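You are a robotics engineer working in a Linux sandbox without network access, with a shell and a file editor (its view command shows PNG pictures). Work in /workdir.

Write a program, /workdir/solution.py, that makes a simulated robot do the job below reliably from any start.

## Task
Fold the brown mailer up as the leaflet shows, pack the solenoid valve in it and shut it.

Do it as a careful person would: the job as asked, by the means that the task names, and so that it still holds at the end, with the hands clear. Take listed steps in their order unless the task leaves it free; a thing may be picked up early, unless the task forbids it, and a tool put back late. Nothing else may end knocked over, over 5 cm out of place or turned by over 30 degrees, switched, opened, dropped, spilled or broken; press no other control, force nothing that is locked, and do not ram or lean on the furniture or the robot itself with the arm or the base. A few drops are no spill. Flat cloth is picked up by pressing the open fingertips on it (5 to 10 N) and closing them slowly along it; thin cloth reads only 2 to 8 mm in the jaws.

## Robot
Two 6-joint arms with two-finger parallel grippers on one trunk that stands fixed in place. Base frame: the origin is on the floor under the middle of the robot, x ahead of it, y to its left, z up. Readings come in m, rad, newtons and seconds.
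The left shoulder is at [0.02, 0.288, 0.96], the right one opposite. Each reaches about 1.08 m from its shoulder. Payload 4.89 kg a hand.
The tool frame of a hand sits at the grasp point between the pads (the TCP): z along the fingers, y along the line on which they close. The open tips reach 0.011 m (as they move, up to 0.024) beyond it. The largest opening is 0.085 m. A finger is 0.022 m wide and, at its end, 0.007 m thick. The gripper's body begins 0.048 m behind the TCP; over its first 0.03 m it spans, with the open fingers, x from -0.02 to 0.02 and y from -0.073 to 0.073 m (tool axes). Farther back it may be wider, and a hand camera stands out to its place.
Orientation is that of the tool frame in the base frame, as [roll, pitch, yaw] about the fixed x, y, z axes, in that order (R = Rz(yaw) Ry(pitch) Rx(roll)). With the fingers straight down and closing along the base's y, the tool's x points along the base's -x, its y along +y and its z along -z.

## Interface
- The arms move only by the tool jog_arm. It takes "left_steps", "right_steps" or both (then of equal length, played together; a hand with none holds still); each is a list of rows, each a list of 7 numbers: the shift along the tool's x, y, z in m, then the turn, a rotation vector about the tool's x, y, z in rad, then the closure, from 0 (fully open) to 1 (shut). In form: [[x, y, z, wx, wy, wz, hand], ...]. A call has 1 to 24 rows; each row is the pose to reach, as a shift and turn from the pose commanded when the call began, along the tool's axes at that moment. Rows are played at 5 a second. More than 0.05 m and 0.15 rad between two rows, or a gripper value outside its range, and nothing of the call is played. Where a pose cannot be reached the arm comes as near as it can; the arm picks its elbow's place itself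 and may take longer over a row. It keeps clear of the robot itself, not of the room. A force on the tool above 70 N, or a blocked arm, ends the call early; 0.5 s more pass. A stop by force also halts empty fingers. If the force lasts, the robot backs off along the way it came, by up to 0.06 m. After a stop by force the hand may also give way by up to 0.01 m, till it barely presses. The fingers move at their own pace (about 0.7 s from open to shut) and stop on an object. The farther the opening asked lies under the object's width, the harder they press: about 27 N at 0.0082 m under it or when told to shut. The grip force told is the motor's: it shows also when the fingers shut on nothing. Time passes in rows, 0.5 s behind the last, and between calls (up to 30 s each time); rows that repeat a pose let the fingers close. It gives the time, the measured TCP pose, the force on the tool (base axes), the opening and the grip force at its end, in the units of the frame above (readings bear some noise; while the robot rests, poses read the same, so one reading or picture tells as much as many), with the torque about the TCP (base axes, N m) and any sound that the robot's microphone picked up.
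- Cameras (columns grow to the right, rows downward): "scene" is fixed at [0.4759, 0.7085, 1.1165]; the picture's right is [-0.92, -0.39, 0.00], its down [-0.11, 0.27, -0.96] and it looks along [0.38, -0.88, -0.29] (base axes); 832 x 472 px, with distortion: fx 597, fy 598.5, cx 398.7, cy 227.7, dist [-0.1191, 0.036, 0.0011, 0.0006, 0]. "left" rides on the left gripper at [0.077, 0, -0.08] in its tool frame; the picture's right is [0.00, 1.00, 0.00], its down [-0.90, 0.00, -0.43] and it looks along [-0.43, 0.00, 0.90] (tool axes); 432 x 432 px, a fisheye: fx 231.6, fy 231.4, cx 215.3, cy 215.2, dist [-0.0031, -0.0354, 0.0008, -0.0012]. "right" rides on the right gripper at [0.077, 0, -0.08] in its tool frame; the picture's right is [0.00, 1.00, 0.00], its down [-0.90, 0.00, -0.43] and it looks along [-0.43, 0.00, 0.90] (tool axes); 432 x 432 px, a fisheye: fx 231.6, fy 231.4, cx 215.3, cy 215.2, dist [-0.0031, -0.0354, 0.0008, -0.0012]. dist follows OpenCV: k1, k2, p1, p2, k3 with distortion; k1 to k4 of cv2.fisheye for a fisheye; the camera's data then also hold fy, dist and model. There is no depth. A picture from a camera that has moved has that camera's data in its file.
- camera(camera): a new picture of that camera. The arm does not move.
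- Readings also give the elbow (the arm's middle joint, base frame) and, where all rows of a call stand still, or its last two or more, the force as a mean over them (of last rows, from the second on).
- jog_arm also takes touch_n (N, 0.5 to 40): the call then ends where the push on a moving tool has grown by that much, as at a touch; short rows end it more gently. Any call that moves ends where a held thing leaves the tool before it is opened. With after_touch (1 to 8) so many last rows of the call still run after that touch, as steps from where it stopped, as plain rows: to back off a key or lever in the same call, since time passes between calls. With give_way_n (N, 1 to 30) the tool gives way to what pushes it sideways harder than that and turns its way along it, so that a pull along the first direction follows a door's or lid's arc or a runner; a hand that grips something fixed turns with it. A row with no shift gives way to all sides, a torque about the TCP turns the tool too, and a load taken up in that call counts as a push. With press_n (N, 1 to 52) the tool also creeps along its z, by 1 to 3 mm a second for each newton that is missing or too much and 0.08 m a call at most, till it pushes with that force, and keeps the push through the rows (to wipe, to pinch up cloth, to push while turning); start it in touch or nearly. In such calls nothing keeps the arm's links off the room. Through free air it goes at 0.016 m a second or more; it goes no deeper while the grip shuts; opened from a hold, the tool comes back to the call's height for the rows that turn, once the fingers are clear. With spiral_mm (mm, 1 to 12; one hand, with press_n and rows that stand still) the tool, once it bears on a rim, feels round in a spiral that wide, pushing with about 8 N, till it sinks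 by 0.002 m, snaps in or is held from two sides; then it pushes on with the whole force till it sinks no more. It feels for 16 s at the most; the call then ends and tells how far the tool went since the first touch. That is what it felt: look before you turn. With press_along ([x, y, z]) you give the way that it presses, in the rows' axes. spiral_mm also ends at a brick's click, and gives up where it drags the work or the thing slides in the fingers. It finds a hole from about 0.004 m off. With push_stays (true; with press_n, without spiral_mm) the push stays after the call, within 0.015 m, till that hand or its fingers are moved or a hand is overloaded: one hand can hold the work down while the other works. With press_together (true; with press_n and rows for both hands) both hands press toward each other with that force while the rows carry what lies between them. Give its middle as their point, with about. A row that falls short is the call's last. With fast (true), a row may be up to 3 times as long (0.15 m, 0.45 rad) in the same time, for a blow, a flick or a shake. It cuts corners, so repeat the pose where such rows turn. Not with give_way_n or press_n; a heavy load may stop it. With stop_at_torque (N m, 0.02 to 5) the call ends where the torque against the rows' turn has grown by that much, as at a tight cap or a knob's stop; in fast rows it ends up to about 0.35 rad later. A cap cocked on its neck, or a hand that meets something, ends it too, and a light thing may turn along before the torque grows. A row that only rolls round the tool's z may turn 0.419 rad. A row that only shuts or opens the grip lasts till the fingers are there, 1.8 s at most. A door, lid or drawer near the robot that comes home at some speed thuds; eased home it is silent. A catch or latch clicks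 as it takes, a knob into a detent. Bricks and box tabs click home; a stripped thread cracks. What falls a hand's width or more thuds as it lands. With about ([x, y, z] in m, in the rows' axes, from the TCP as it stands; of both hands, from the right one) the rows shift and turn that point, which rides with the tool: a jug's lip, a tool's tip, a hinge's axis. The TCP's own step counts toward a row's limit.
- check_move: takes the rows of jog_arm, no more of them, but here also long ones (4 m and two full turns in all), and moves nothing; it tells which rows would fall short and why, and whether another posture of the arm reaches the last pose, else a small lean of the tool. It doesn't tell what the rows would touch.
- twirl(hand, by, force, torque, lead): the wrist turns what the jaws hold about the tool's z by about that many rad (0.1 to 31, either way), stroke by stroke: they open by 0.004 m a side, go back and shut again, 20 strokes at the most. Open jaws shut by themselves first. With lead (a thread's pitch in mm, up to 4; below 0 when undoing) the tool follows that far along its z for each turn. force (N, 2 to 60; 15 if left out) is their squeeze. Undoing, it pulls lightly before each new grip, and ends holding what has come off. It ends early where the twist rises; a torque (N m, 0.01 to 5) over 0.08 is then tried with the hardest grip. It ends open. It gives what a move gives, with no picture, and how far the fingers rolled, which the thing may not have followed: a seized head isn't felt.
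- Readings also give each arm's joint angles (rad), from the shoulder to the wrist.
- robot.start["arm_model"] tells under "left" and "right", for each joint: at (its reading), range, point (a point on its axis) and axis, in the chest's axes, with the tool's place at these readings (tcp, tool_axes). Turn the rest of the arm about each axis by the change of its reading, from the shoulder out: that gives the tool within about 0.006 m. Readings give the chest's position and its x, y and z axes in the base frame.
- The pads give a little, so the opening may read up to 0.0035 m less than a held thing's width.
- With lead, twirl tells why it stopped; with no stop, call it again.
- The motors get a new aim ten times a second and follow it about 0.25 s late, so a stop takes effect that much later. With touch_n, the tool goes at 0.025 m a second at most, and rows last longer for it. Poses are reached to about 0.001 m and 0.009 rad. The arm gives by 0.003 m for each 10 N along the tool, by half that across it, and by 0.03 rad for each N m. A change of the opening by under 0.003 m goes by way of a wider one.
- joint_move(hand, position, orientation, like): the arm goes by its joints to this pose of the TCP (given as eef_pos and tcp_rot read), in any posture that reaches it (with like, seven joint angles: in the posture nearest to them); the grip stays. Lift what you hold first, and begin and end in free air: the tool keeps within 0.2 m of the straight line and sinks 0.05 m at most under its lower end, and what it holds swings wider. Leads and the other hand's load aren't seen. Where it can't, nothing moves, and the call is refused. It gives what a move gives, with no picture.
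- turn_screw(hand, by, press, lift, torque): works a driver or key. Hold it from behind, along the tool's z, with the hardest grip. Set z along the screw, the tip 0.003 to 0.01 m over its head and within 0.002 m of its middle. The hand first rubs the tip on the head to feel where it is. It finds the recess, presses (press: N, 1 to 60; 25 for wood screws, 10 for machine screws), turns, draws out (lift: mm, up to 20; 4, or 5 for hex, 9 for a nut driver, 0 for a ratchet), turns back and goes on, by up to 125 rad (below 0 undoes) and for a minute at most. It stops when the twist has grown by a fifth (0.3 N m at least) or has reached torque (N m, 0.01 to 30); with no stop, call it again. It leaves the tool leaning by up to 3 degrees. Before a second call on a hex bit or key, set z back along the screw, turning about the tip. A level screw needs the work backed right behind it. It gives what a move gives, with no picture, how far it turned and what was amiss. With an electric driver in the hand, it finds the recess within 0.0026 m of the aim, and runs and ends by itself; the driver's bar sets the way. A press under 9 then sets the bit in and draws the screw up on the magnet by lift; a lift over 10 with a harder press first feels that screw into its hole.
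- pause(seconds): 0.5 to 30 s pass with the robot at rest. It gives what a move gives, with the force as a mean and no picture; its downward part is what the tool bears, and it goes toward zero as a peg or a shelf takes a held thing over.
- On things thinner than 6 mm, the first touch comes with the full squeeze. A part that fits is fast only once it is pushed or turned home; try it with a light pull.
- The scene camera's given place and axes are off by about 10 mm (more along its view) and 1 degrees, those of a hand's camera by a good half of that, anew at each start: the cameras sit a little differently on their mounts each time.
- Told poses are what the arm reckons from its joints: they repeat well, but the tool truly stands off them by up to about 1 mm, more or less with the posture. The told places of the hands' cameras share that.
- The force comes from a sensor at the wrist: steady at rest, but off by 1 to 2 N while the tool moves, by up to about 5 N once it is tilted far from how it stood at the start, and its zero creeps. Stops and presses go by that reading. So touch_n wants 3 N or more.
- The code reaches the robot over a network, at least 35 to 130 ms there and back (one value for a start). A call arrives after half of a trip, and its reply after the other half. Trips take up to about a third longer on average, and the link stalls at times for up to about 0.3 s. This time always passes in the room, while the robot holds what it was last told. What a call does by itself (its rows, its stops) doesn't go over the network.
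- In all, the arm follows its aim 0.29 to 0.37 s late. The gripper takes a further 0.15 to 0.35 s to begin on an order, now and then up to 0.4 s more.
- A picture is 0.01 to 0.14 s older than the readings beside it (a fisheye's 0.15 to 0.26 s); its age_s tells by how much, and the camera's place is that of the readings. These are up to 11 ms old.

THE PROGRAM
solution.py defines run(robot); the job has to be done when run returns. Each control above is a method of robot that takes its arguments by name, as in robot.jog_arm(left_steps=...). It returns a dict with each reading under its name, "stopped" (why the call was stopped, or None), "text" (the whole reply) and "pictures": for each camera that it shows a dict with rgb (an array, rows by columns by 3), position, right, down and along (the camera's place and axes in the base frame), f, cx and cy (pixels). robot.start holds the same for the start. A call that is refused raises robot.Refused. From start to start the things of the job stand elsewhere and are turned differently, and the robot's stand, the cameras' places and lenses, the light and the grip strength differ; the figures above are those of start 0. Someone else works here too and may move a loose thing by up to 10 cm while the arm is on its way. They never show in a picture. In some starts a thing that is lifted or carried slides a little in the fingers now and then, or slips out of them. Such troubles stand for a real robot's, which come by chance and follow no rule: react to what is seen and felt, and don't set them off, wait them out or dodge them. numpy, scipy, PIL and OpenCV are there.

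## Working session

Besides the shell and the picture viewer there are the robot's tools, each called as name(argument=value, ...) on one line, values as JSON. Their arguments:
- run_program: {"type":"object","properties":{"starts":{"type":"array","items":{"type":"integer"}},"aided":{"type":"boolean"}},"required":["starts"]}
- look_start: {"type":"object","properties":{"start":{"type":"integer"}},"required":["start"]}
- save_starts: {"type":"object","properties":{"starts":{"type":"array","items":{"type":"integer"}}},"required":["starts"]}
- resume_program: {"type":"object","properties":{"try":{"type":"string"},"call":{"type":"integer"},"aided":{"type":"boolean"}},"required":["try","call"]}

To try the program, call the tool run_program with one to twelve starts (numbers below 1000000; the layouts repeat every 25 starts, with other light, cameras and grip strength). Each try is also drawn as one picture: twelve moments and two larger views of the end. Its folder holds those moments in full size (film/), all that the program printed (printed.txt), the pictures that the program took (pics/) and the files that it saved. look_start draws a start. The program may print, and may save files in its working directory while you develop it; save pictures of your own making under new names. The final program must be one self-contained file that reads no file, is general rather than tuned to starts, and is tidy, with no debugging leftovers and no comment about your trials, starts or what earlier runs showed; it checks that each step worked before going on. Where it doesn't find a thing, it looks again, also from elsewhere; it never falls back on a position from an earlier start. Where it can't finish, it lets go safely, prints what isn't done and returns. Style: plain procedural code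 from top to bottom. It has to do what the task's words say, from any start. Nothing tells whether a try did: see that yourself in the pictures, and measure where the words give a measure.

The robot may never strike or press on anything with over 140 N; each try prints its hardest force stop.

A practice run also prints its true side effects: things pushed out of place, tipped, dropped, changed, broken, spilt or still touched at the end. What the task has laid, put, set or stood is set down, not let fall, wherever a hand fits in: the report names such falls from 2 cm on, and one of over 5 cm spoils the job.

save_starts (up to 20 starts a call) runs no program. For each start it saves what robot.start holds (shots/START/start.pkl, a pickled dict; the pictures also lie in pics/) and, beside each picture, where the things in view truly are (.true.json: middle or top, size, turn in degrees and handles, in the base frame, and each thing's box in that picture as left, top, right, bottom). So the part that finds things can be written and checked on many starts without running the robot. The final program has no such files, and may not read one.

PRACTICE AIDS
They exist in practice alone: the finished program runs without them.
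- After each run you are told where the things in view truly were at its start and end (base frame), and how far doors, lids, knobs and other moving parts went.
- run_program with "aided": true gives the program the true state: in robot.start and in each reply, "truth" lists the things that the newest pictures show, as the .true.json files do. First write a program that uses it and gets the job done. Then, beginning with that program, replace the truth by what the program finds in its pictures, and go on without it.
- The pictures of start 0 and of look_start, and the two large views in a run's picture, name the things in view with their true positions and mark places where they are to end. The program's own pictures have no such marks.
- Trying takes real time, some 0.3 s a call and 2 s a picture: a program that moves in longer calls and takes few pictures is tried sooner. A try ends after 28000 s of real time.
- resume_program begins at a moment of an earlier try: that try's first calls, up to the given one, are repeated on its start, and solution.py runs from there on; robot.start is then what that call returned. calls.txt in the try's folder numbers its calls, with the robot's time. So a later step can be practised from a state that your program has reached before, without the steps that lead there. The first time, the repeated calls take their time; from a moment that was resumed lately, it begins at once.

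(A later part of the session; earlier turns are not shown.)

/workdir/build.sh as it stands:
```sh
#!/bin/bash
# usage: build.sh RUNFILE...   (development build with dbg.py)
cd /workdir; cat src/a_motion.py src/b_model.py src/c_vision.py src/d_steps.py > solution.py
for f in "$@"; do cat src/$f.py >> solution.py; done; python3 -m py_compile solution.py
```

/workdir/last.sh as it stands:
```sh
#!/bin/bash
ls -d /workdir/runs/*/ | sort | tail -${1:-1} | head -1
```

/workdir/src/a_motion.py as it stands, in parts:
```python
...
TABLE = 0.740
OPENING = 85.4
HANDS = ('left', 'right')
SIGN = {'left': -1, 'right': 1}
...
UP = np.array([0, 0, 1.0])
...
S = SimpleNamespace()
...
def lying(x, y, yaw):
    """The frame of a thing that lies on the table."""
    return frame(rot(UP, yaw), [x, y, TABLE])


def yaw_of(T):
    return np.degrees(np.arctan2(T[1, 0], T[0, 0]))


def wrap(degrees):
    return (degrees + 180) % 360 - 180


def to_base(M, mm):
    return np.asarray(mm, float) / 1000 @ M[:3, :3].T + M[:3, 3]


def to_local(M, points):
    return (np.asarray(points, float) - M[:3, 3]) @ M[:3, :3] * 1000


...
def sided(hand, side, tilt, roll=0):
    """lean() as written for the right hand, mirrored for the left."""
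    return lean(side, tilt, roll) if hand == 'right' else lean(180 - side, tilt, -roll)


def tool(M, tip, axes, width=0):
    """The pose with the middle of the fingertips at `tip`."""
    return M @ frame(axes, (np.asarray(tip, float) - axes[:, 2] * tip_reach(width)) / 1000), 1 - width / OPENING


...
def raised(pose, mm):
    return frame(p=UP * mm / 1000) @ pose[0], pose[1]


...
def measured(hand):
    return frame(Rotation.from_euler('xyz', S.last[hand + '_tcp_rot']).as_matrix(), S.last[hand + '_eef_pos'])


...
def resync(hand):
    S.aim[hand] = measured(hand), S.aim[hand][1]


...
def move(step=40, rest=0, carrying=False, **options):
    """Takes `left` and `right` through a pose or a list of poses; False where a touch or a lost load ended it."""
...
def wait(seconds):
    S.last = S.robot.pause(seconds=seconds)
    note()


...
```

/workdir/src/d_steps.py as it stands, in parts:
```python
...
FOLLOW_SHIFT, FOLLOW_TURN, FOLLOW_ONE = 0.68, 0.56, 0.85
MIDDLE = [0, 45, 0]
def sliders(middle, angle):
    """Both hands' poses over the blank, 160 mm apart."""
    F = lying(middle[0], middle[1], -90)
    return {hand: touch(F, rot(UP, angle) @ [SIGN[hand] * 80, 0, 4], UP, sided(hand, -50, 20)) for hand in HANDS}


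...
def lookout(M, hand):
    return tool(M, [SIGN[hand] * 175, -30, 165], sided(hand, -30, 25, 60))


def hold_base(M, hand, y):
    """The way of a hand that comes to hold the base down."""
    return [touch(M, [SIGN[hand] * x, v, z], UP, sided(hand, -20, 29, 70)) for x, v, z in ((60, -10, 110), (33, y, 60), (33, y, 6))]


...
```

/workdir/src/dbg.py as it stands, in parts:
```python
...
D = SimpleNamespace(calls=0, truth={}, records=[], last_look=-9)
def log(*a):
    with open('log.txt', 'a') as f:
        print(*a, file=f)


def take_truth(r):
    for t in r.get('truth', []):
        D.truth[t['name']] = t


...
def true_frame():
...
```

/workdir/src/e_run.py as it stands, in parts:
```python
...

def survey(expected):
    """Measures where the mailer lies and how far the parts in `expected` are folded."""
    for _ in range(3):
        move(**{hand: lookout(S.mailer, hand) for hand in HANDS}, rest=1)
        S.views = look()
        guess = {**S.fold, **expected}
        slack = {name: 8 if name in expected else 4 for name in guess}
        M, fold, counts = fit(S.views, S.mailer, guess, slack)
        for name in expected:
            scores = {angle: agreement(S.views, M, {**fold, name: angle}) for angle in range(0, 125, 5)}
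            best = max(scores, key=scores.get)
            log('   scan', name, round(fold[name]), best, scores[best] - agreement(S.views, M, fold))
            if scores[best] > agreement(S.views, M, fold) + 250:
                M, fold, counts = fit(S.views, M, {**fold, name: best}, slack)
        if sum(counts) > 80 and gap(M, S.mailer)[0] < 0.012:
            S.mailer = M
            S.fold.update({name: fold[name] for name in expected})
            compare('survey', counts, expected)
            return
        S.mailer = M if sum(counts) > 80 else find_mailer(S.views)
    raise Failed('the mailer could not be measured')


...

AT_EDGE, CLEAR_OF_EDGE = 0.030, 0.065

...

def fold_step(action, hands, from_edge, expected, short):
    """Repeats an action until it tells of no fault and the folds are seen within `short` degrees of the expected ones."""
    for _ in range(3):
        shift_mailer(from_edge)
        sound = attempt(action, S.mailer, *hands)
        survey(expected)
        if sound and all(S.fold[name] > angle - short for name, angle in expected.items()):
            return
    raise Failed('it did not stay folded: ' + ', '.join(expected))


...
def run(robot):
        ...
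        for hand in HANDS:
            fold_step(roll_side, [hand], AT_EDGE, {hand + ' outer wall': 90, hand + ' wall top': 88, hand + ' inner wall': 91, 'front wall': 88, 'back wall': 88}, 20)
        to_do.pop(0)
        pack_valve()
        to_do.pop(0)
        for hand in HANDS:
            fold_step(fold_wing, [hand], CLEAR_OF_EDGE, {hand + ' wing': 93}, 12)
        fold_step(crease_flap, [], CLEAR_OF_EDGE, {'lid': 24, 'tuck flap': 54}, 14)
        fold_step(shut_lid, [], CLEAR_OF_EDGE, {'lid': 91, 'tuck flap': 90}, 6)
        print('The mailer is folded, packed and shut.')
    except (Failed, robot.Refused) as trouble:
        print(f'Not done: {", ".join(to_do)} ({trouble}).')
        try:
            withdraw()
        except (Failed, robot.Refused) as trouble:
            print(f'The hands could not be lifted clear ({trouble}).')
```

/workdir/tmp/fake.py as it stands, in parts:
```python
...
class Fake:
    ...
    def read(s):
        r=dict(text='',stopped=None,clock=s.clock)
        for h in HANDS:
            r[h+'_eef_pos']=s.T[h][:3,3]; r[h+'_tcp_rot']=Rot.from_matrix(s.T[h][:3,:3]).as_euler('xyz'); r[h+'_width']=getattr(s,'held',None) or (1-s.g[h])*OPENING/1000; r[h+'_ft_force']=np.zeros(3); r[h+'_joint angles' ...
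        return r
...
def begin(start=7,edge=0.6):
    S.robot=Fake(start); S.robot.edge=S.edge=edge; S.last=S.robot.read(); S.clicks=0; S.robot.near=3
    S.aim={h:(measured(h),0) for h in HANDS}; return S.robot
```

View /workdir/tmp/a.png

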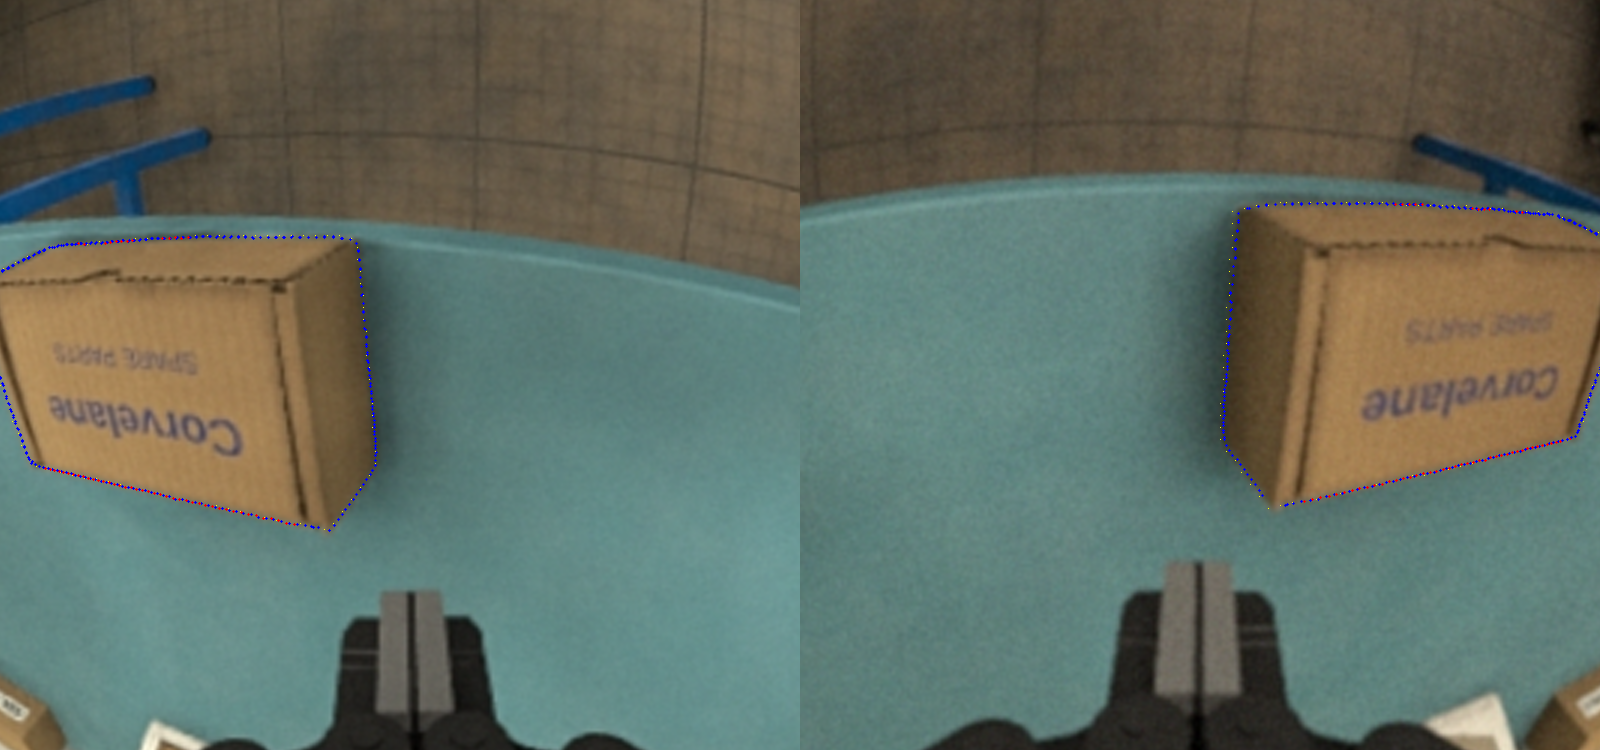

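```bash
cd /workdir && python3 - <<'E'
p='/workdir/src/d_steps.py'; s=open(p).read()
s=s.replace('''def hold_base(M, hand, y):''','''def low_lookout(M, hand):
    """From here a lid that is ajar shows over the side walls."""
    return tool(M, [SIGN[hand] * 175, -55, 85], sided(hand, -10, 32), OPENING)


def hold_base(M, hand, y):''')
open(p,'w').write(s)
p='/workdir/src/e_run.py'; s=open(p).read()
s=s.replace("def survey(expected):","def survey(expected, station=lookout):").replace("{hand: lookout(S.mailer, hand) for hand in HANDS}, rest=1)","{hand: station(S.mailer, hand) for hand in HANDS}, rest=1)")
s=s.replace("def fold_step(action, hands, from_edge, expected, short):","def fold_step(action, hands, from_edge, expected, short, station=lookout):").replace("        survey(expected)\n","        survey(expected, station)\n")
s=s.replace("{'lid': 91, 'tuck flap': 90}, 6)","{'lid': 91, 'tuck flap': 90}, 6, low_lookout)").replace("0.030, 0.065","0.030, 0.072")
open(p,'w').write(s)
E
cat > tmp/a.py <<'E'
src=open('/workdir/tmp/fake.py').read()
exec(src)
for edge in (0.564,0.67):
  for y in (-0.04,0.04):
    r=begin(edge=edge); M=lying(edge+0.072,y,-90)
    move(**{h:lookout(M,h) for h in HANDS}); move(**{h:low_lookout(M,h) for h in HANDS})
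    print(edge,y,[np.round(S.robot.q[h],2) for h in HANDS])
    move(**{h:lookout(M,h) for h in HANDS})
E
python3 tmp/a.py; ./build.sh e_run dbg
```

```text
0.564 -0.04 [array([ 0.04,  0.43,  2.09,  2.66,  1.03, -1.32]), array([-0.12,  0.38,  2.14,  2.55,  1.01, -1.51])]
0.564 0.04 [array([-0.12,  0.38,  2.14,  2.55,  1.01, -1.51]), array([ 0.04,  0.43,  2.09,  2.66,  1.03, -1.32])]
0.67 -0.04 [array([ 0.03,  0.6 ,  1.78,  2.51,  1.03, -1.33]), array([-0.1 ,  0.56,  1.83,  2.43,  1.01, -1.49])]
0.67 0.04 [array([-0.1 ,  0.56,  1.83,  2.43,  1.01, -1.49]), array([ 0.03,  0.6 ,  1.78,  2.51,  1.03, -1.33])]
```

run_program(starts=[15,21], aided=true)

```text
start 15: the program ran to its end; ended at 494 s after 244 calls; force stops 2, the hardest at 70 N; side effects: none; picture: runs/040_start15/film.png
truly, at the start (base frame, m): brown mailer middle [0.848, -0.051, 0.741], turned 136.0 degrees; solenoid valve middle [0.919, -0.31, 0.753], turned 30.0 degrees; brown mailer inside top [0.846, -0.054, 0.743], turned 136.0 degrees; brown mailer right inner wall middle [0.718, 0.076, 0.741], turned to 0.0 degrees (shut 90.0, open 0.0); brown mailer right wall top middle [0.74, 0.055, 0.741], turned to 0.0 degrees (shut 90.0, open 0.0); brown mailer right back ear middle [0.711, -0.029, 0.741], turned to 0.0 degrees (shut 90.0, open 0.0); brown mailer tuck flap middle [0.682, -0.221, 0.741], turned to -0.0 degrees (shut 90.0, open 0.0); brown mailer right outer wall middle [0.762, 0.034, 0.741], turned to -0.0 degrees (shut 90.0, open 0.0); brown mailer right lid wing middle [0.662, -0.096, 0.741], turned to 0.0 degrees (shut 90.0, open 0.0); brown mailer right front ear middle [0.823, 0.086, 0.741], turned to -0.0 degrees (shut 90.0, open 0.0); brown mailer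 lid middle [0.736, -0.166, 0.741], turned to -0.0 degrees (shut 90.0, open 0.0); brown mailer left lid wing middle [0.808, -0.238, 0.741], turned to 0.0 degrees (shut 90.0, open 0.0); brown mailer back wall middle [0.791, -0.109, 0.741], turned to -0.0 degrees (shut 90.0, open 0.0)
truly, at the end (base frame, m): brown mailer left wall top middle [0.744, 0.1, 0.796], turned to 90.8 degrees (shut 90.0, open 0.0); brown mailer right wall top middle [0.749, -0.081, 0.797], turned to 90.0 degrees (shut 90.0, open 0.0); brown mailer left outer wall middle [0.743, 0.103, 0.769], turned to 89.5 degrees (shut 90.0, open 0.0); brown mailer right outer wall middle [0.749, -0.084, 0.769], turned to 89.5 degrees (shut 90.0, open 0.0); brown mailer left inner wall middle [0.744, 0.096, 0.769], turned to 88.4 degrees (shut 90.0, open 0.0); brown mailer right inner wall middle [0.749, -0.077, 0.77], turned to 89.2 degrees (shut 90.0, open 0.0); brown mailer front wall middle [0.692, 0.008, 0.769], turned to 88.5 degrees (shut 90.0, open 0.0); brown mailer lid middle [0.746, 0.009, 0.794], turned to 91.1 degrees (shut 90.0, open 0.0); brown mailer back wall middle [0.799, 0.011, 0.769], turned to 91.4 degrees (shut 90.0, open 0.0)
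truly, parts that move: brown mailer right inner wall turns from 90 (shut) to 0 (open) degrees: 0 at the start, -0.1 to 108.5 on the way, 89.2 at the end; brown mailer right wall top turns from 90 (shut) to 0 (open) degrees: 0 at the start, -0.1 to 99.3 on the way, 90 at the end; brown mailer right back ear turns from 90 (shut) to 0 (open) degrees: 0 at the start, -2.6 to 152.4 on the way, 89.5 at the end; brown mailer tuck flap turns from 90 (shut) to 0 (open) degrees: -0 at the start, -1.8 to 109.6 on the way, 88.4 at the end; brown mailer right outer wall turns from 90 (shut) to 0 (open) degrees: -0 at the start, -0 to 90.5 on the way, 89.5 at the end; brown mailer right lid wing turns from 90 (shut) to 0 (open) degrees: 0 at the start, -0.4 to 164.2 on the way, 95.1 at the end; brown mailer right front ear turns from 90 (shut) to 0 (open) degrees: -0 at the start, -0.1 to 158.9 on the way, 89.5 at the end; brown mailer lid turns from 90 (shut) to 0 (open) degrees: -0 at the start, -10.6 to 91.2 on the way, 91.1 at the end
The mailer is folded, packed and shut.

start 21: the program ran to its end; ended at 482 s after 241 calls; force stops 0; side effects: none; picture: runs/040_start21/film.png
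truly, at the start (base frame, m): brown mailer middle [0.771, 0.131, 0.741], turned -99.0 degrees; solenoid valve middle [0.97, -0.105, 0.753], turned -163.0 degrees; brown mailer inside top [0.775, 0.13, 0.743], turned -99.0 degrees; brown mailer left front ear middle [0.711, 0.256, 0.741], turned to -0.0 degrees (shut 90.0, open 0.0); brown mailer left inner wall middle [0.801, 0.31, 0.741], turned to 0.0 degrees (shut 90.0, open 0.0); brown mailer left wall top middle [0.796, 0.28, 0.741], turned to 0.0 degrees (shut 90.0, open 0.0); brown mailer left outer wall middle [0.791, 0.25, 0.741], turned to -0.0 degrees (shut 90.0, open 0.0); brown mailer front wall middle [0.691, 0.144, 0.741], turned to 0.0 degrees (shut 90.0, open 0.0); brown mailer left back ear middle [0.869, 0.229, 0.741], turned to 0.0 degrees (shut 90.0, open 0.0); brown mailer right front ear middle [0.673, 0.032, 0.741], turned to -0.0 degrees (shut 90.0, open 0.0); brown mailer right inner wall middle [0.741, -0.049, 0.741], turned to 0.0 degrees (shut 90.0, open 0.0); brown mailer right wall top middle [0.746, -0.019, 0.741], turned to 0.0 degrees (shut 90.0, open 0.0); brown mailer right outer wall middle [0.751, 0.011, 0.741], turned to -0.0 degrees (shut 90.0, open 0.0); brown mailer back wall middle [0.852, 0.117, 0.741], turned to -0.0 degrees (shut 90.0, open 0.0); brown mailer left lid wing middle [0.948, 0.204, 0.741], turned to 0.0 degrees (shut 90.0, open 0.0); brown mailer right back ear middle [0.831, 0.005, 0.741], turned to 0.0 degrees (shut 90.0, open 0.0)
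truly, at the end (base frame, m): brown mailer middle [0.65, 0.019, 0.741], turned -82.0 degrees; solenoid valve middle [0.668, -0.104, 0.753], turned 67.0 degrees; brown mailer left wall top middle [0.637, 0.108, 0.796], turned to 91.5 degrees (shut 90.0, open 0.0); brown mailer right wall top middle [0.663, -0.071, 0.796], turned to 94.5 degrees (shut 90.0, open 0.0); brown mailer left outer wall middle [0.637, 0.111, 0.769], turned to 89.5 degrees (shut 90.0, open 0.0); brown mailer right outer wall middle [0.664, -0.074, 0.769], turned to 89.5 degrees (shut 90.0, open 0.0); brown mailer left inner wall middle [0.638, 0.104, 0.769], turned to 87.7 degrees (shut 90.0, open 0.0); brown mailer right inner wall middle [0.663, -0.067, 0.769], turned to 84.8 degrees (shut 90.0, open 0.0); brown mailer right lid wing middle [0.662, -0.061, 0.774], turned to 92.8 degrees (shut 90.0, open 0.0); brown mailer front wall middle [0.596, 0.011, 0.769], turned to 89.0 degrees (shut 90.0, open 0.0); brown mailer tuck flap middle [0.599, 0.011, 0.768], turned to 88.4 degrees (shut 90.0, open 0.0); brown mailer lid middle [0.65, 0.019, 0.794], turned to 91.1 degrees (shut 90.0, open 0.0); brown mailer back wall middle [0.703, 0.026, 0.769], turned to 91.4 degrees (shut 90.0, open 0.0)
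truly, parts that move: brown mailer left front ear turns from 90 (shut) to 0 (open) degrees: -0 at the start, -0 to 155.6 on the way, 89.5 at the end; brown mailer left inner wall turns from 90 (shut) to 0 (open) degrees: 0 at the start, 0 to 109.6 on the way, 87.7 at the end; brown mailer left wall top turns from 90 (shut) to 0 (open) degrees: 0 at the start, 0 to 99.1 on the way, 91.5 at the end; brown mailer left outer wall turns from 90 (shut) to 0 (open) degrees: -0 at the start, -0 to 90.5 on the way, 89.5 at the end; brown mailer front wall turns from 90 (shut) to 0 (open) degrees: 0 at the start, -1.1 to 132.9 on the way, 89 at the end; brown mailer left back ear turns from 90 (shut) to 0 (open) degrees: 0 at the start, -0.2 to 151.6 on the way, 89.5 at the end; brown mailer right front ear turns from 90 (shut) to 0 (open) degrees: -0 at the start, -0 to 159.3 on the way, 89.5 at the end; brown mailer right inner wall turns from 90 (shut) to 0 (open) degrees: 0 at the start, 0 to 108.9 on the way, 84.8 at the end
The mailer is folded, packed and shut.
```

```bash
cd /workdir; cat > rl.sh <<'E'
#!/bin/bash
# compact log of a run: rl.sh RUN [width]
grep -v "scan " /workdir/runs/$1/log.txt | sed -E "s/box \[([^]]*)\]/\1/; s/, 0\.741//; s/ (LFe|RFe|LBe|RBe|Lo|Ro)=(89|90|91)\b//g; s/; the commanded pose[^']*//; s/array//g" | cut -c1-${2:-220}
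E
chmod +x rl.sh; ./rl.sh 040_start21 | awk 'NR<22 || NR>48'; echo; ./rl.sh 040_start15 | grep -B3 -A3 '!.*stopped'
```

```text
search 0.95 [222, 86]
[12 14s] == bearings at 0.191,0.131,-99.5 err 0.3,-0.2,-0.4 [203, 203, 221, 307, 293, 215, 293, 309] 0.5800000000000002
valve score 0.85
valve room 0.080 39
search 1.65 [284, 304]
[15 20s] == slide at 0.191,0.131,-99.5 err 0.2,-0.3,-0.4
[18 27s] dragged: 0.666, 0.037 y-90  | l 30,-77,5.5 F-8,4,19 w0 | r 182,-28,6.0 F-6,4,18 w0
search 1.87 [246, 261]
[22 30s] == slide at 0.083,0.036,-89.9 err -0.1,-0.1,0.0
[25 37s] dragged: 0.606, -0.005 y-91  | l -37,-17,5.1 F-6,6,19 w0 | r 123,-17,5.4 F-5,6,20 w0
search 1.86 [185, 204]
[29 41s] == slide at 0.023,-0.006,-90.8 err -0.7,-0.6,-0.0
[32 48s] dragged: 0.612, -0.001 y-90  | l -86,50,4.7 F6,-4,20 w0 | r 74,54,4.9 F6,-7,21 w0
search 1.86 [183, 204]
[36 51s] == slide at 0.032,0.000,-89.8 err -0.4,-0.2,0.2
[38 58s] seesaw: 0.609, 0.0, 0.75 y-90 t16  | l -110,228,16.1 F-1,-1,3 w0 | r -0,-80,-3.1 F-2,0,-1 w0
[40 61s] under: 0.61, -0.001, 0.744 y-90 t4 B=3 | l -66,228,13.3 F-1,-1,3 w0 | r 0,10,14.8 F-2,1,-1 w0
[43 72s] back: 0.61, 0.0 y-90 B=134 | l -66,26,37.3 F-2,3,4 w0 | r 0,10,11.6 F1,-0,25 w0
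[49 81s] == survey at 0.029,0.000,-90.1 err -0.1,-0.9,-0.1 B=76 [122, 145]
[53 95s] front: 0.611, 0.0 y-91 F=133 B=74 | l -40,-23,34.0 F-1,-3,3 w0 | r 33,20,4.5 F-0,-4,29 w0
[59 103s] == survey at 0.030,0.000,-90.7 err -0.4,-0.9,0.1 F=71 [121, 146]
[151 299s] == survey at 0.070,0.013,-89.1 err -0.5,-0.7,0.1 Lt=75/92 Li=95/88 Rt=88/94 Ri=91/85 [286, 324]
valve score 0.34
valve score 0.80
valve score 0.78
[158 312s] gripped: 0.651, 0.012 y-89 F=90 B=87 Lt=92 Li=88 | r -1,11,16.3 F1,-1,3 w32
[162 321s] set down: 0.617, 0.157, 0.743 y-98 t1 B=87 Lt=92 Li=88 Rt=94 Ri=85 | r 0,2,21.7 F2,-0,9 w32
coil area 736
search 1.18 [27, 32]
search 1.81 [133, 158]
[175 336s] == survey at 0.044,0.153,-93.3 err 0.1,-0.9,-0.2 Lt=75/92 Li=95/88 Rt=88/94 Ri=91/85 [167, 206]
[177 341s] pressed: 0.625, 0.153 y-93 F=90 B=87 Lt=92 Li=88 Rt=94 Ri=85 | r -0,4,4.5 F1,-1,13 w0
[178 346s] dragged: 0.648, 0.031, 0.742 y-82 F=89 B=87 Lt=92 Li=88 Rt=95 Ri=84 | r 176,46,5.1 F-6,-1,12 w0
[185 351s] == survey at 0.066,0.029,-81.8 err -0.3,-0.8,0.2 Lt=75/92 Li=95/88 Rt=88/95 Ri=91/84 [280, 276]
[187 358s] pinched: 0.645, 0.029, 0.742 y-82 B=87 Lt=92 Li=88 Rt=95 Ri=84 | l -114,81,115.8 F-1,-0,2 w0 | r 35,57,147.4 F-1,-2,1 w3
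[189 366s] wing: 0.645, 0.029, 0.742 y-82 F=89 B=87 Lt=92 Li=88 Rt=95 Lw=163 | l -52,38,116.3 F-3,-1,-0 w0 | r 35,56,147.7 F0,-0,1 w3
[194 374s] == survey at 0.064,0.029,-82.3 err -0.4,-1.2,-0.2 Lt=75/92 Li=95/88 Rt=88/95 Ri=91/84 Lw=99/94 [316, 262]
[196 379s] pressed: 0.645, 0.029 y-82 F=89 B=87 Lt=92 Li=88 Rt=95 Ri=85 | r -0,6,4.9 F-0,-1,10 w0
[197 381s] dragged: 0.652, 0.016 y-82 F=89 B=87 Lt=92 Li=88 Rt=95 Ri=85 | r 34,11,4.9 F-4,-3,10 w0
[204 387s] == survey at 0.071,0.015,-82.1 err 0.6,-1.3,-0.1 Lt=75/92 Li=95/88 Rt=88/95 Ri=91/85 [308, 273]
[206 393s] pinched: 0.649, 0.017, 0.742 y-82 B=87 Lt=92 Li=88 Rt=95 Ri=85 Lw=94 | l -34,56,147.4 F-1,0,1 w3 | r 116,81,115.3 F-1,-2,2 w0
[208 402s] wing: 0.65, 0.017, 0.742 y-82 F=89 B=87 Lt=92 Rt=95 Ri=85 Lw=94 Rw=160 | l -35,56,147.6 F-3,1,2 w3 | r 53,38,115.7 F-0,-2,-1 w0
[213 411s] == survey at 0.068,0.018,-81.9 err -0.8,-0.7,0.1 Lt=75/92 Li=95/88 Rt=88/95 Ri=91/85 Rw=97/93 [315, 320]
[216 420s] flap pinched: 0.649, 0.017, 0.742 y-82 F=89 B=87 lid=5 Lt=92 Li=88 Rt=95 Lw=94 Rw=93 | l -89,-25,57.4 F-1,-3,20 w0
[218 427s] flap: 0.651, 0.017, 0.742 y-82 F=89 B=85 tuck=97 Lt=92 Li=88 Rt=95 Lw=94 Rw=93 | l -89,-24,57.4 F-1,0,19 w0
[228 443s] == survey at 0.072,0.019,-82.0 err 0.1,-0.7,0.0 Lt=75/92 Li=95/88 Rt=88/94 Ri=91/85 lid=23 tuck=53/53 [402, 391]
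[231 455s] tucked: 0.652, 0.019 y-82 F=89 B=91 lid=65 tuck=108 Lt=92 Li=88 Rt=94 Lw=94 Rw=93 | l 0,65,43.9 F-2,3,3 w0 | r 0,-27,77.0 F-1,-3,2 w44
[234 465s] shut: 0.651, 0.019 y-82 F=89 B=91 lid=91 tuck=88 Lt=92 Li=88 Rt=94 Ri=85 Lw=94 Rw=93 | l 1,64,43.7 F-1,0,2 w0 | r -0,-35,54.2 F1,-2,12 w45
   ! 235 ['stopped in row 3 (right hand): the held thing left the tool'] ['l', ([-0.,  1.,  2.]), ([ 0.1, -0.1,  0. ])] ['r', ([ 0., -0.,  0.]), ([ 0., -0., -0.])]
[241 482s] == survey at 0.069,0.019,-81.7 err 0.4,-0.6,0.2 Lt=75/92 Li=95/88 Rt=88/94 Ri=91/85 lid=88 tuck=87 [410, 320]

[24 39s] set down: 0.848, -0.051 y136  | r -0,0,6.6 F-0,-0,3 w34
search 1.75 [245, 210]
[29 46s] == slide at 0.168,-0.052,135.5 err -0.0,0.8,-0.3
   ! 32 ['stopped in row 8 (right hand): the force on the tool passed its limit at 70 N (the readings are from after the'] ['l', ([ 0., -0.,  1.]), ([0. , 0.1, 0. ])] ['r', ([0., 0., 1.]), ([-0.,  0.,  0.])]
search 1.80 [185, 200]
[38 60s] == slide at 0.121,0.048,170.0 err 0.8,1.2,-0.1
[41 68s] dragged: 0.788, 0.05 y-165  | l 60,-5,5.7 F-9,-7,21 w0 | r -58,103,5.2 F7,7,18 w0
search 1.76 [220, 245]
[45 71s] == slide at 0.107,0.050,-164.8 err 0.7,-0.7,0.2
   ! 48 ['stopped in row 6 (right hand): the force on the tool passed its limit at 70 N (the readings are from after the'] ['l', ([-2.,  1.,  2.]), ([-0. , -0.1,  0. ])] ['r', ([ 0., -1.,  2.]), ([0., 0., 0.])]
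search 1.70 [232, 233]
[54 86s] == slide at 0.100,0.039,-147.9 err 1.4,-0.7,-0.0
[57 93s] dragged: 0.752, 0.025 y-111  | l 21,-42,5.7 F-11,-2,21 w0 | r 6,116,5.2 F10,2,18 w0
--
[231 457s] == survey at 0.069,0.009,-88.9 err -0.0,-0.8,0.1 Lt=75/91 Li=95/88 lid=26 tuck=52/53 [399, 414]
[234 469s] tucked: 0.748, 0.01 y-89 F=88 B=91 lid=68 tuck=110 Lt=91 Li=88 Rt=90 Lw=94 Rw=95 | l -1,65,43.9 F-1,2,1 w0 | r 0,-27,74.4 F0,-4,2 w44
[237 478s] shut: 0.746, 0.009 y-88 F=88 B=91 lid=91 tuck=88 Lt=91 Li=88 Rt=90 Ri=89 Lw=94 Rw=95 | l -0,64,43.4 F-1,-1,-0 w0 | r 1,-36,53.6 F0,-0,11 w45
   ! 238 ['stopped in row 3 (right hand): the held thing left the tool'] ['l', ([-1.,  0.,  0.]), ([-0. , -0.1,  0. ])] ['r', ([0., 0., 0.]), ([ 0., -0.,  0.])]
[244 494s] == survey at 0.065,0.008,-88.3 err 0.5,-1.2,-0.2 Lt=75/91 Li=95/88 lid=88 tuck=87 [419, 435]
```

```bash
cd /workdir && cat > src/x.py <<'E'


def scene():
    D.truth = {}
    take_truth(S.robot.camera(camera='scene'))
    D.calls += 1


def trial(M, shift, turn, step, newtons):
    drag, swing = shift / FOLLOW_SHIFT, turn / FOLLOW_TURN
    start = to_base(M, MIDDLE) - (drag - shift) / 2
    path = [sliders(start + t * drag, (t - 0.5) * swing) for t in np.linspace(0, 1, 9)]
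    down = (path[0]['left'][0][:3, :3].T @ -UP).tolist()
    move(**{hand: [raised(path[0][hand], mm) for mm in (40, 12, 0)] for hand in HANDS})
    move(**path[0], rest=3, press_n=newtons, press_along=down)
    sunk = {hand: (S.aim[hand][0] - path[0][hand][0])[2, 3] * 1000 for hand in HANDS}
    f0 = [round(S.last[h + '_ft_force'][2]) for h in HANDS]
    try:
        move(step=step, **{hand: [raised(row[hand], sunk[hand]) for row in path[1:]] for hand in HANDS}, press_n=newtons, press_along=down)
        bad = ''
    except Failed as e:
        bad = str(e)[20:52]
    N = true_frame()
    tips = [np.round(to_local(N, to_base(measured(h), UP * 24))).tolist() for h in HANDS]
    log(step, newtons, 'turn %.0f/%.0f shift %.0f/%.0f' % (wrap(yaw_of(N) - yaw_of(M)), turn, np.linalg.norm(to_base(N, MIDDLE) - to_base(M, MIDDLE)) * 1000, np.linalg.norm(shift) * 1000), f0, [round(S.last[h + '_ft_force'][2]) for h in HANDS], tips if bad else '', bad)
    move(**{hand: raised(S.aim[hand], 40) for hand in HANDS}, rest=2)
    for hand in HANDS:
        resync(hand)


def run(robot):
    S.robot, S.clicks, S.fold = robot, 0, {}
    wait(0.5)
    S.aim = {h: (measured(h), 1) for h in HANDS}
    scene()
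    rng = np.random.default_rng(1)
    for i in range(60):
        M = true_frame()
        goal = np.array([0.76 + rng.uniform(-0.02, 0.02), rng.uniform(-0.04, 0.04), TABLE])
        shift = goal - to_base(M, MIDDLE)
        shift *= min(1, 0.1 / np.linalg.norm(shift))
        trial(M, shift, 45 if (i // 6) % 2 == 0 else -45, *[(40, 20), (8, 20), (40, 12)][i % 3])
E
./build.sh e_run x dbg; sed -n 24,30p runs/040_start15/calls.txt
```

```text
24 39.1 s jog_arm
25 42.1 s jog_arm
26 43.8 s jog_arm
27 45.9 s jog_arm
28 46.0 s camera
29 46.1 s camera
30 49.0 s jog_arm
```

View /workdir/runs/040_start21/film.png

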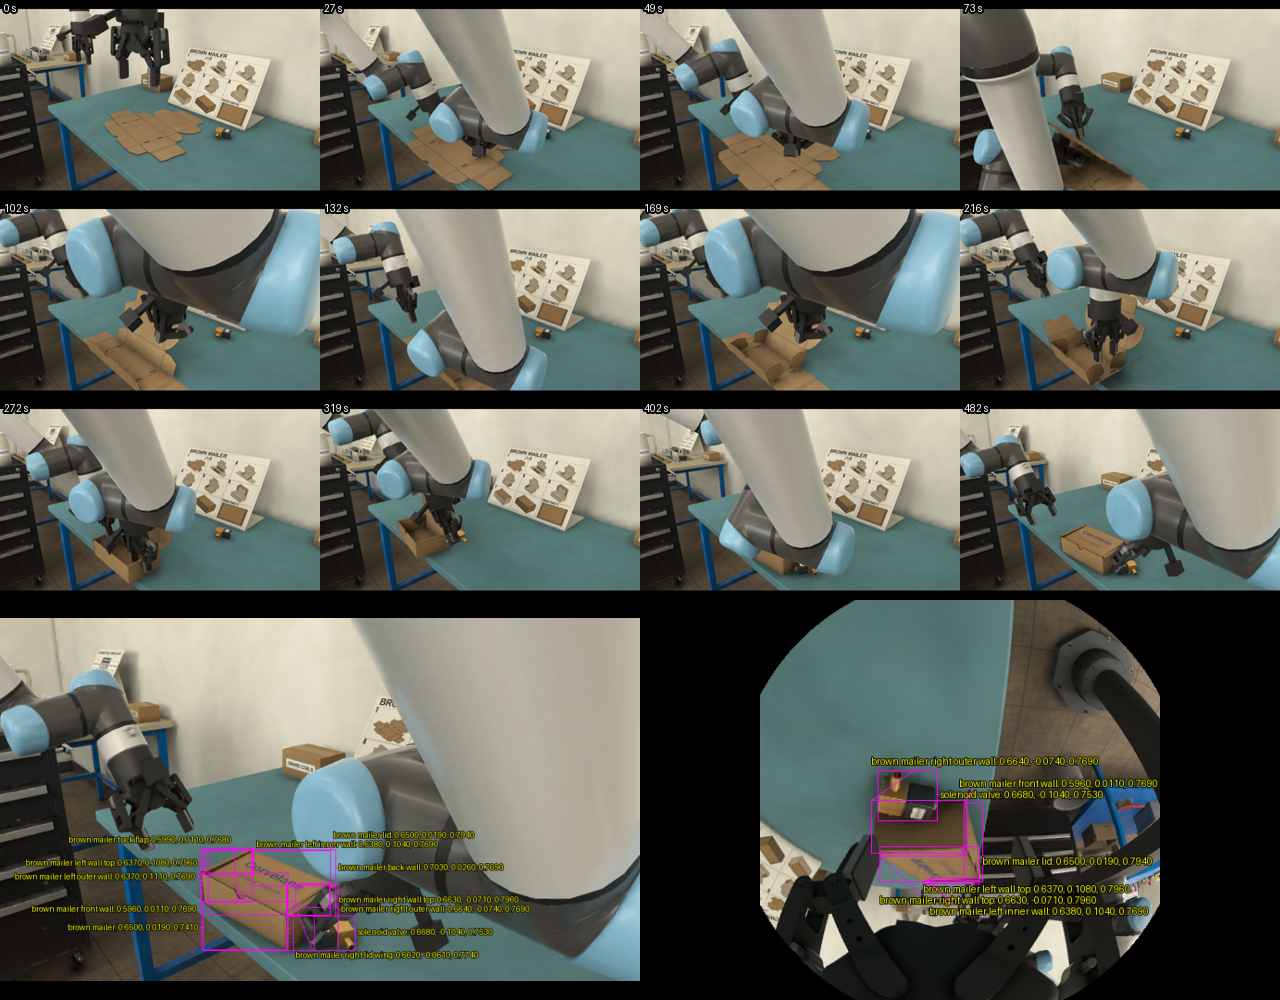

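resume_program(try="040_start15", call=27, aided=true)

```text
start 15: the program ran to its end; ended at 501 s after 243 calls; force stops 15, the hardest at 70 N; side effects: none; picture: runs/041_start15/film.png
truly, at the start (base frame, m): brown mailer middle [0.848, -0.051, 0.741], turned 136.0 degrees; solenoid valve middle [0.919, -0.31, 0.753], turned 30.0 degrees; brown mailer inside top [0.846, -0.054, 0.743], turned 136.0 degrees; brown mailer right inner wall middle [0.718, 0.076, 0.741], turned to 0.0 degrees (shut 90.0, open 0.0); brown mailer right wall top middle [0.74, 0.055, 0.741], turned to 0.0 degrees (shut 90.0, open 0.0); brown mailer right back ear middle [0.711, -0.029, 0.741], turned to 0.0 degrees (shut 90.0, open 0.0); brown mailer tuck flap middle [0.682, -0.221, 0.741], turned to -0.0 degrees (shut 90.0, open 0.0); brown mailer right outer wall middle [0.762, 0.034, 0.741], turned to -0.0 degrees (shut 90.0, open 0.0); brown mailer right lid wing middle [0.662, -0.096, 0.741], turned to 0.0 degrees (shut 90.0, open 0.0); brown mailer right front ear middle [0.823, 0.086, 0.741], turned to -0.0 degrees (shut 90.0, open 0.0); brown mailer lid middle [0.736, -0.166, 0.741], turned to -0.0 degrees (shut 90.0, open 0.0); brown mailer left lid wing middle [0.808, -0.238, 0.741], turned to 0.0 degrees (shut 90.0, open 0.0); brown mailer back wall middle [0.791, -0.109, 0.741], turned to -0.0 degrees (shut 90.0, open 0.0)
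truly, at the end (base frame, m): brown mailer middle [0.796, -0.022, 0.742], turned 70.0 degrees; solenoid valve middle [0.8, -0.4, 0.753], turned -90.0 degrees; brown mailer inside top [0.792, -0.021, 0.743], turned 70.0 degrees; brown mailer right outer wall middle [0.837, 0.092, 0.742], turned to 0.2 degrees (shut 90.0, open 0.0); brown mailer left back ear middle [0.682, -0.101, 0.742], turned to 1.1 degrees (shut 90.0, open 0.0); brown mailer right wall top middle [0.848, 0.121, 0.742], turned to 0.1 degrees (shut 90.0, open 0.0); brown mailer right back ear middle [0.759, 0.112, 0.742], turned to 0.5 degrees (shut 90.0, open 0.0); brown mailer back wall middle [0.719, 0.006, 0.742], turned to 0.0 degrees (shut 90.0, open 0.0); brown mailer left outer wall middle [0.755, -0.136, 0.742], turned to 0.0 degrees (shut 90.0, open 0.0); brown mailer right inner wall middle [0.858, 0.149, 0.742], turned to -0.0 degrees (shut 90.0, open 0.0); brown mailer right front ear middle [0.91, 0.057, 0.742], turned to 0.4 degrees (shut 90.0, open 0.0); brown mailer left wall top middle [0.744, -0.165, 0.742], turned to -0.0 degrees (shut 90.0, open 0.0); brown mailer left lid wing middle [0.608, -0.062, 0.742], turned to 1.2 degrees (shut 90.0, open 0.0); brown mailer lid middle [0.644, 0.033, 0.741], turned to -0.0 degrees (shut 90.0, open 0.0); brown mailer left inner wall middle [0.734, -0.193, 0.742], turned to -0.0 degrees (shut 90.0, open 0.0); brown mailer front wall middle [0.872, -0.05, 0.742], turned to 0.4 degrees (shut 90.0, open 0.0)
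truly, parts that move: brown mailer right inner wall turns from 90 (shut) to 0 (open) degrees: 0 at the start, -0.1 to 0.1 on the way, -0 at the end; brown mailer right wall top turns from 90 (shut) to 0 (open) degrees: 0 at the start, -0.1 to 0.1 on the way, 0.1 at the end; brown mailer right back ear turns from 90 (shut) to 0 (open) degrees: 0 at the start, 0 to 1.4 on the way, 0.5 at the end; brown mailer tuck flap turns from 90 (shut) to 0 (open) degrees: -0 at the start, -0 to 1 on the way, 0.9 at the end; brown mailer right outer wall turns from 90 (shut) to 0 (open) degrees: -0 at the start, -0.5 to 0.9 on the way, 0.2 at the end; brown mailer right lid wing turns from 90 (shut) to 0 (open) degrees: 0 at the start, 0 to 1.4 on the way, 0.9 at the end; brown mailer right front ear turns from 90 (shut) to 0 (open) degrees: -0 at the start, -0 to 1 on the way, 0.4 at the end; brown mailer lid turns from 90 (shut) to 0 (open) degrees: -0 at the start, -0.6 to 0.2 on the way, -0 at the end
```

```bash
cd /workdir && grep -v '!' $(./last.sh)/log.txt | sort -s -k1,2 | cut -c1-150
```

```text
40 12 turn 34/45 shift 50/57 [12, 12] [10, 10]  
40 12 turn 32/45 shift 32/33 [13, 12] [12, 11]  
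40 12 turn -33/-45 shift 3/4 [12, 12] [12, 12]  
40 12 turn -34/-45 shift 53/55 [12, 13] [13, 11]  
40 12 turn 28/45 shift 32/28 [12, 12] [11, 10]  
40 12 turn 30/45 shift 6/3 [12, 11] [13, 12]  
40 12 turn -35/-45 shift 79/80 [12, 12] [13, 11]  
40 12 turn -39/-45 shift 46/48 [12, 12] [11, 10]  
40 12 turn 41/45 shift 15/13 [12, 12] [10, 12]  
40 12 turn 30/45 shift 43/45 [12, 12] [10, 12]  
40 12 turn -33/-45 shift 42/36 [12, 12] [12, 11]  
40 12 turn -33/-45 shift 32/27 [12, 12] [9, 12]  
40 12 turn 43/45 shift 90/68 [12, 12] [11, 9]  
40 12 turn 31/45 shift 11/17 [12, 12] [12, 12]  
40 12 turn -24/-45 shift 18/14 [14, 11] [13, 13]  
40 12 turn -35/-45 shift 35/40 [12, 13] [12, 14]  
40 12 turn 38/45 shift 34/37 [12, 11] [14, 12]  
40 12 turn 34/45 shift 16/26 [12, 12] [11, 10]  
40 12 turn -32/-45 shift 67/66 [12, 12] [11, 10]  
40 12 turn -39/-45 shift 11/21 [13, 13] [13, 12]  
40 20 turn 39/45 shift 114/100 [19, 19] [20, 17]  
40 20 turn 46/45 shift 2/8 [19, 19] [18, 19]  
40 20 turn -35/-45 shift 13/18 [19, 20] [18, 23]  
40 20 turn -38/-45 shift 10/9 [21, 19] [18, 19]  
40 20 turn 3/45 shift 4/32 [20, 20] [5, 5] [[29.0, -28.0, 7.0], [-21.0, 123.0, 6.0]] stopped in row 3 (right hand): t
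40 20 turn 4/45 shift 9/78 [18, 19] [4, 6] [[-41.0, -39.0, 7.0], [51.0, 91.0, 6.0]] stopped in row 3 (left hand): th
40 20 turn -24/-45 shift 32/42 [19, 20] [3, 3] [[-61.0, -13.0, 6.0], [56.0, 98.0, 6.0]] stopped in row 8 (left hand): th
40 20 turn -50/-45 shift 57/48 [19, 19] [20, 19]  
40 20 turn 4/45 shift 3/21 [21, 20] [2, 2] [[79.0, 57.0, 7.0], [-78.0, 23.0, 5.0]] stopped in row 3 (right hand): t
40 20 turn 43/45 shift 64/64 [19, 19] [17, 20]  
40 20 turn -35/-45 shift 64/60 [19, 20] [15, 20]  
40 20 turn -46/-45 shift 33/36 [20, 19] [22, 20]  
40 20 turn 30/45 shift 12/19 [20, 20] [1, 2] [[44.0, 98.0, 7.0], [-20.0, -49.0, 6.0]] stopped in row 8 (right hand): t
40 20 turn 29/45 shift 16/24 [20, 19] [19, 19]  
40 20 turn -36/-45 shift 27/19 [20, 19] [18, 20]  
40 20 turn -34/-45 shift 8/25 [20, 19] [18, 20]  
40 20 turn 44/45 shift 34/23 [20, 20] [20, 17]  
40 20 turn 28/45 shift 22/19 [21, 19] [21, 18]  
40 20 turn -26/-45 shift 7/10 [21, 18] [12, 1] [[-78.0, 3.0, 6.0], [52.0, 97.0, 6.0]] stopped in row 8 (left hand): th
40 20 turn -26/-45 shift 37/56 [20, 20] [2, 3] [[79.0, -5.0, 6.0], [-63.0, 66.0, 6.0]] stopped in row 6 (left hand): th
8 20 turn 29/45 shift 25/37 [19, 18] [19, 20]  
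8 20 turn 31/45 shift 26/35 [21, 20] [4, 3] [[-57.0, 92.0, 6.0], [80.0, 7.0, 6.0]] stopped in row 17 (right hand): 
8 20 turn -48/-45 shift 30/22 [20, 20] [20, 22]  
8 20 turn -33/-45 shift 15/32 [20, 20] [19, 20]  
8 20 turn 17/45 shift 23/55 [20, 19] [4, 3] [[39.0, -25.0, 7.0], [-38.0, 116.0, 6.0]] stopped in row 13 (left hand): t
8 20 turn 28/45 shift 9/18 [19, 19] [19, 21]  
8 20 turn -48/-45 shift 57/45 [19, 20] [18, 18]  
8 20 turn -4/-45 shift 5/40 [19, 20] [3, 4] [[46.0, 110.0, 7.0], [-60.0, -8.0, 6.0]] stopped in row 4 (right hand): t
8 20 turn 31/45 shift 11/5 [20, 20] [2, 2] [[66.0, 76.0, 6.0], [-72.0, -5.0, 6.0]] stopped in row 14 (right hand): 
8 20 turn 43/45 shift 76/64 [19, 20] [20, 20]  
8 20 turn -40/-45 shift 67/68 [20, 20] [20, 18]  
8 20 turn -26/-45 shift 23/42 [19, 19] [3, 3] [[59.0, 101.0, 6.0], [-62.0, -2.0, 6.0]] stopped in row 14 (right hand): 
8 20 turn 44/45 shift 34/37 [20, 19] [3, 1] [[56.0, 86.0, 6.0], [-76.0, -5.0, 6.0]] stopped in row 23 (right hand): 
8 20 turn 35/45 shift 53/58 [19, 20] [19, 21]  
8 20 turn -25/-45 shift 11/18 [21, 19] [18, 19]  
8 20 turn -51/-45 shift 20/19 [20, 20] [18, 20]  
8 20 turn 41/45 shift 11/19 [20, 20] [4, 3] [[70.0, 42.0, 7.0], [-90.0, 34.0, 6.0]] stopped in row 21 (right hand): 
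8 20 turn 33/45 shift 22/27 [18, 19] [19, 20]  
8 20 turn -37/-45 shift 25/19 [20, 19] [19, 19]  
8 20 turn -12/-45 shift 4/11 [19, 19] [2, 3] [[83.0, 46.0, 7.0], [-76.0, 42.0, 6.0]] stopped in row 7 (left hand): th
```

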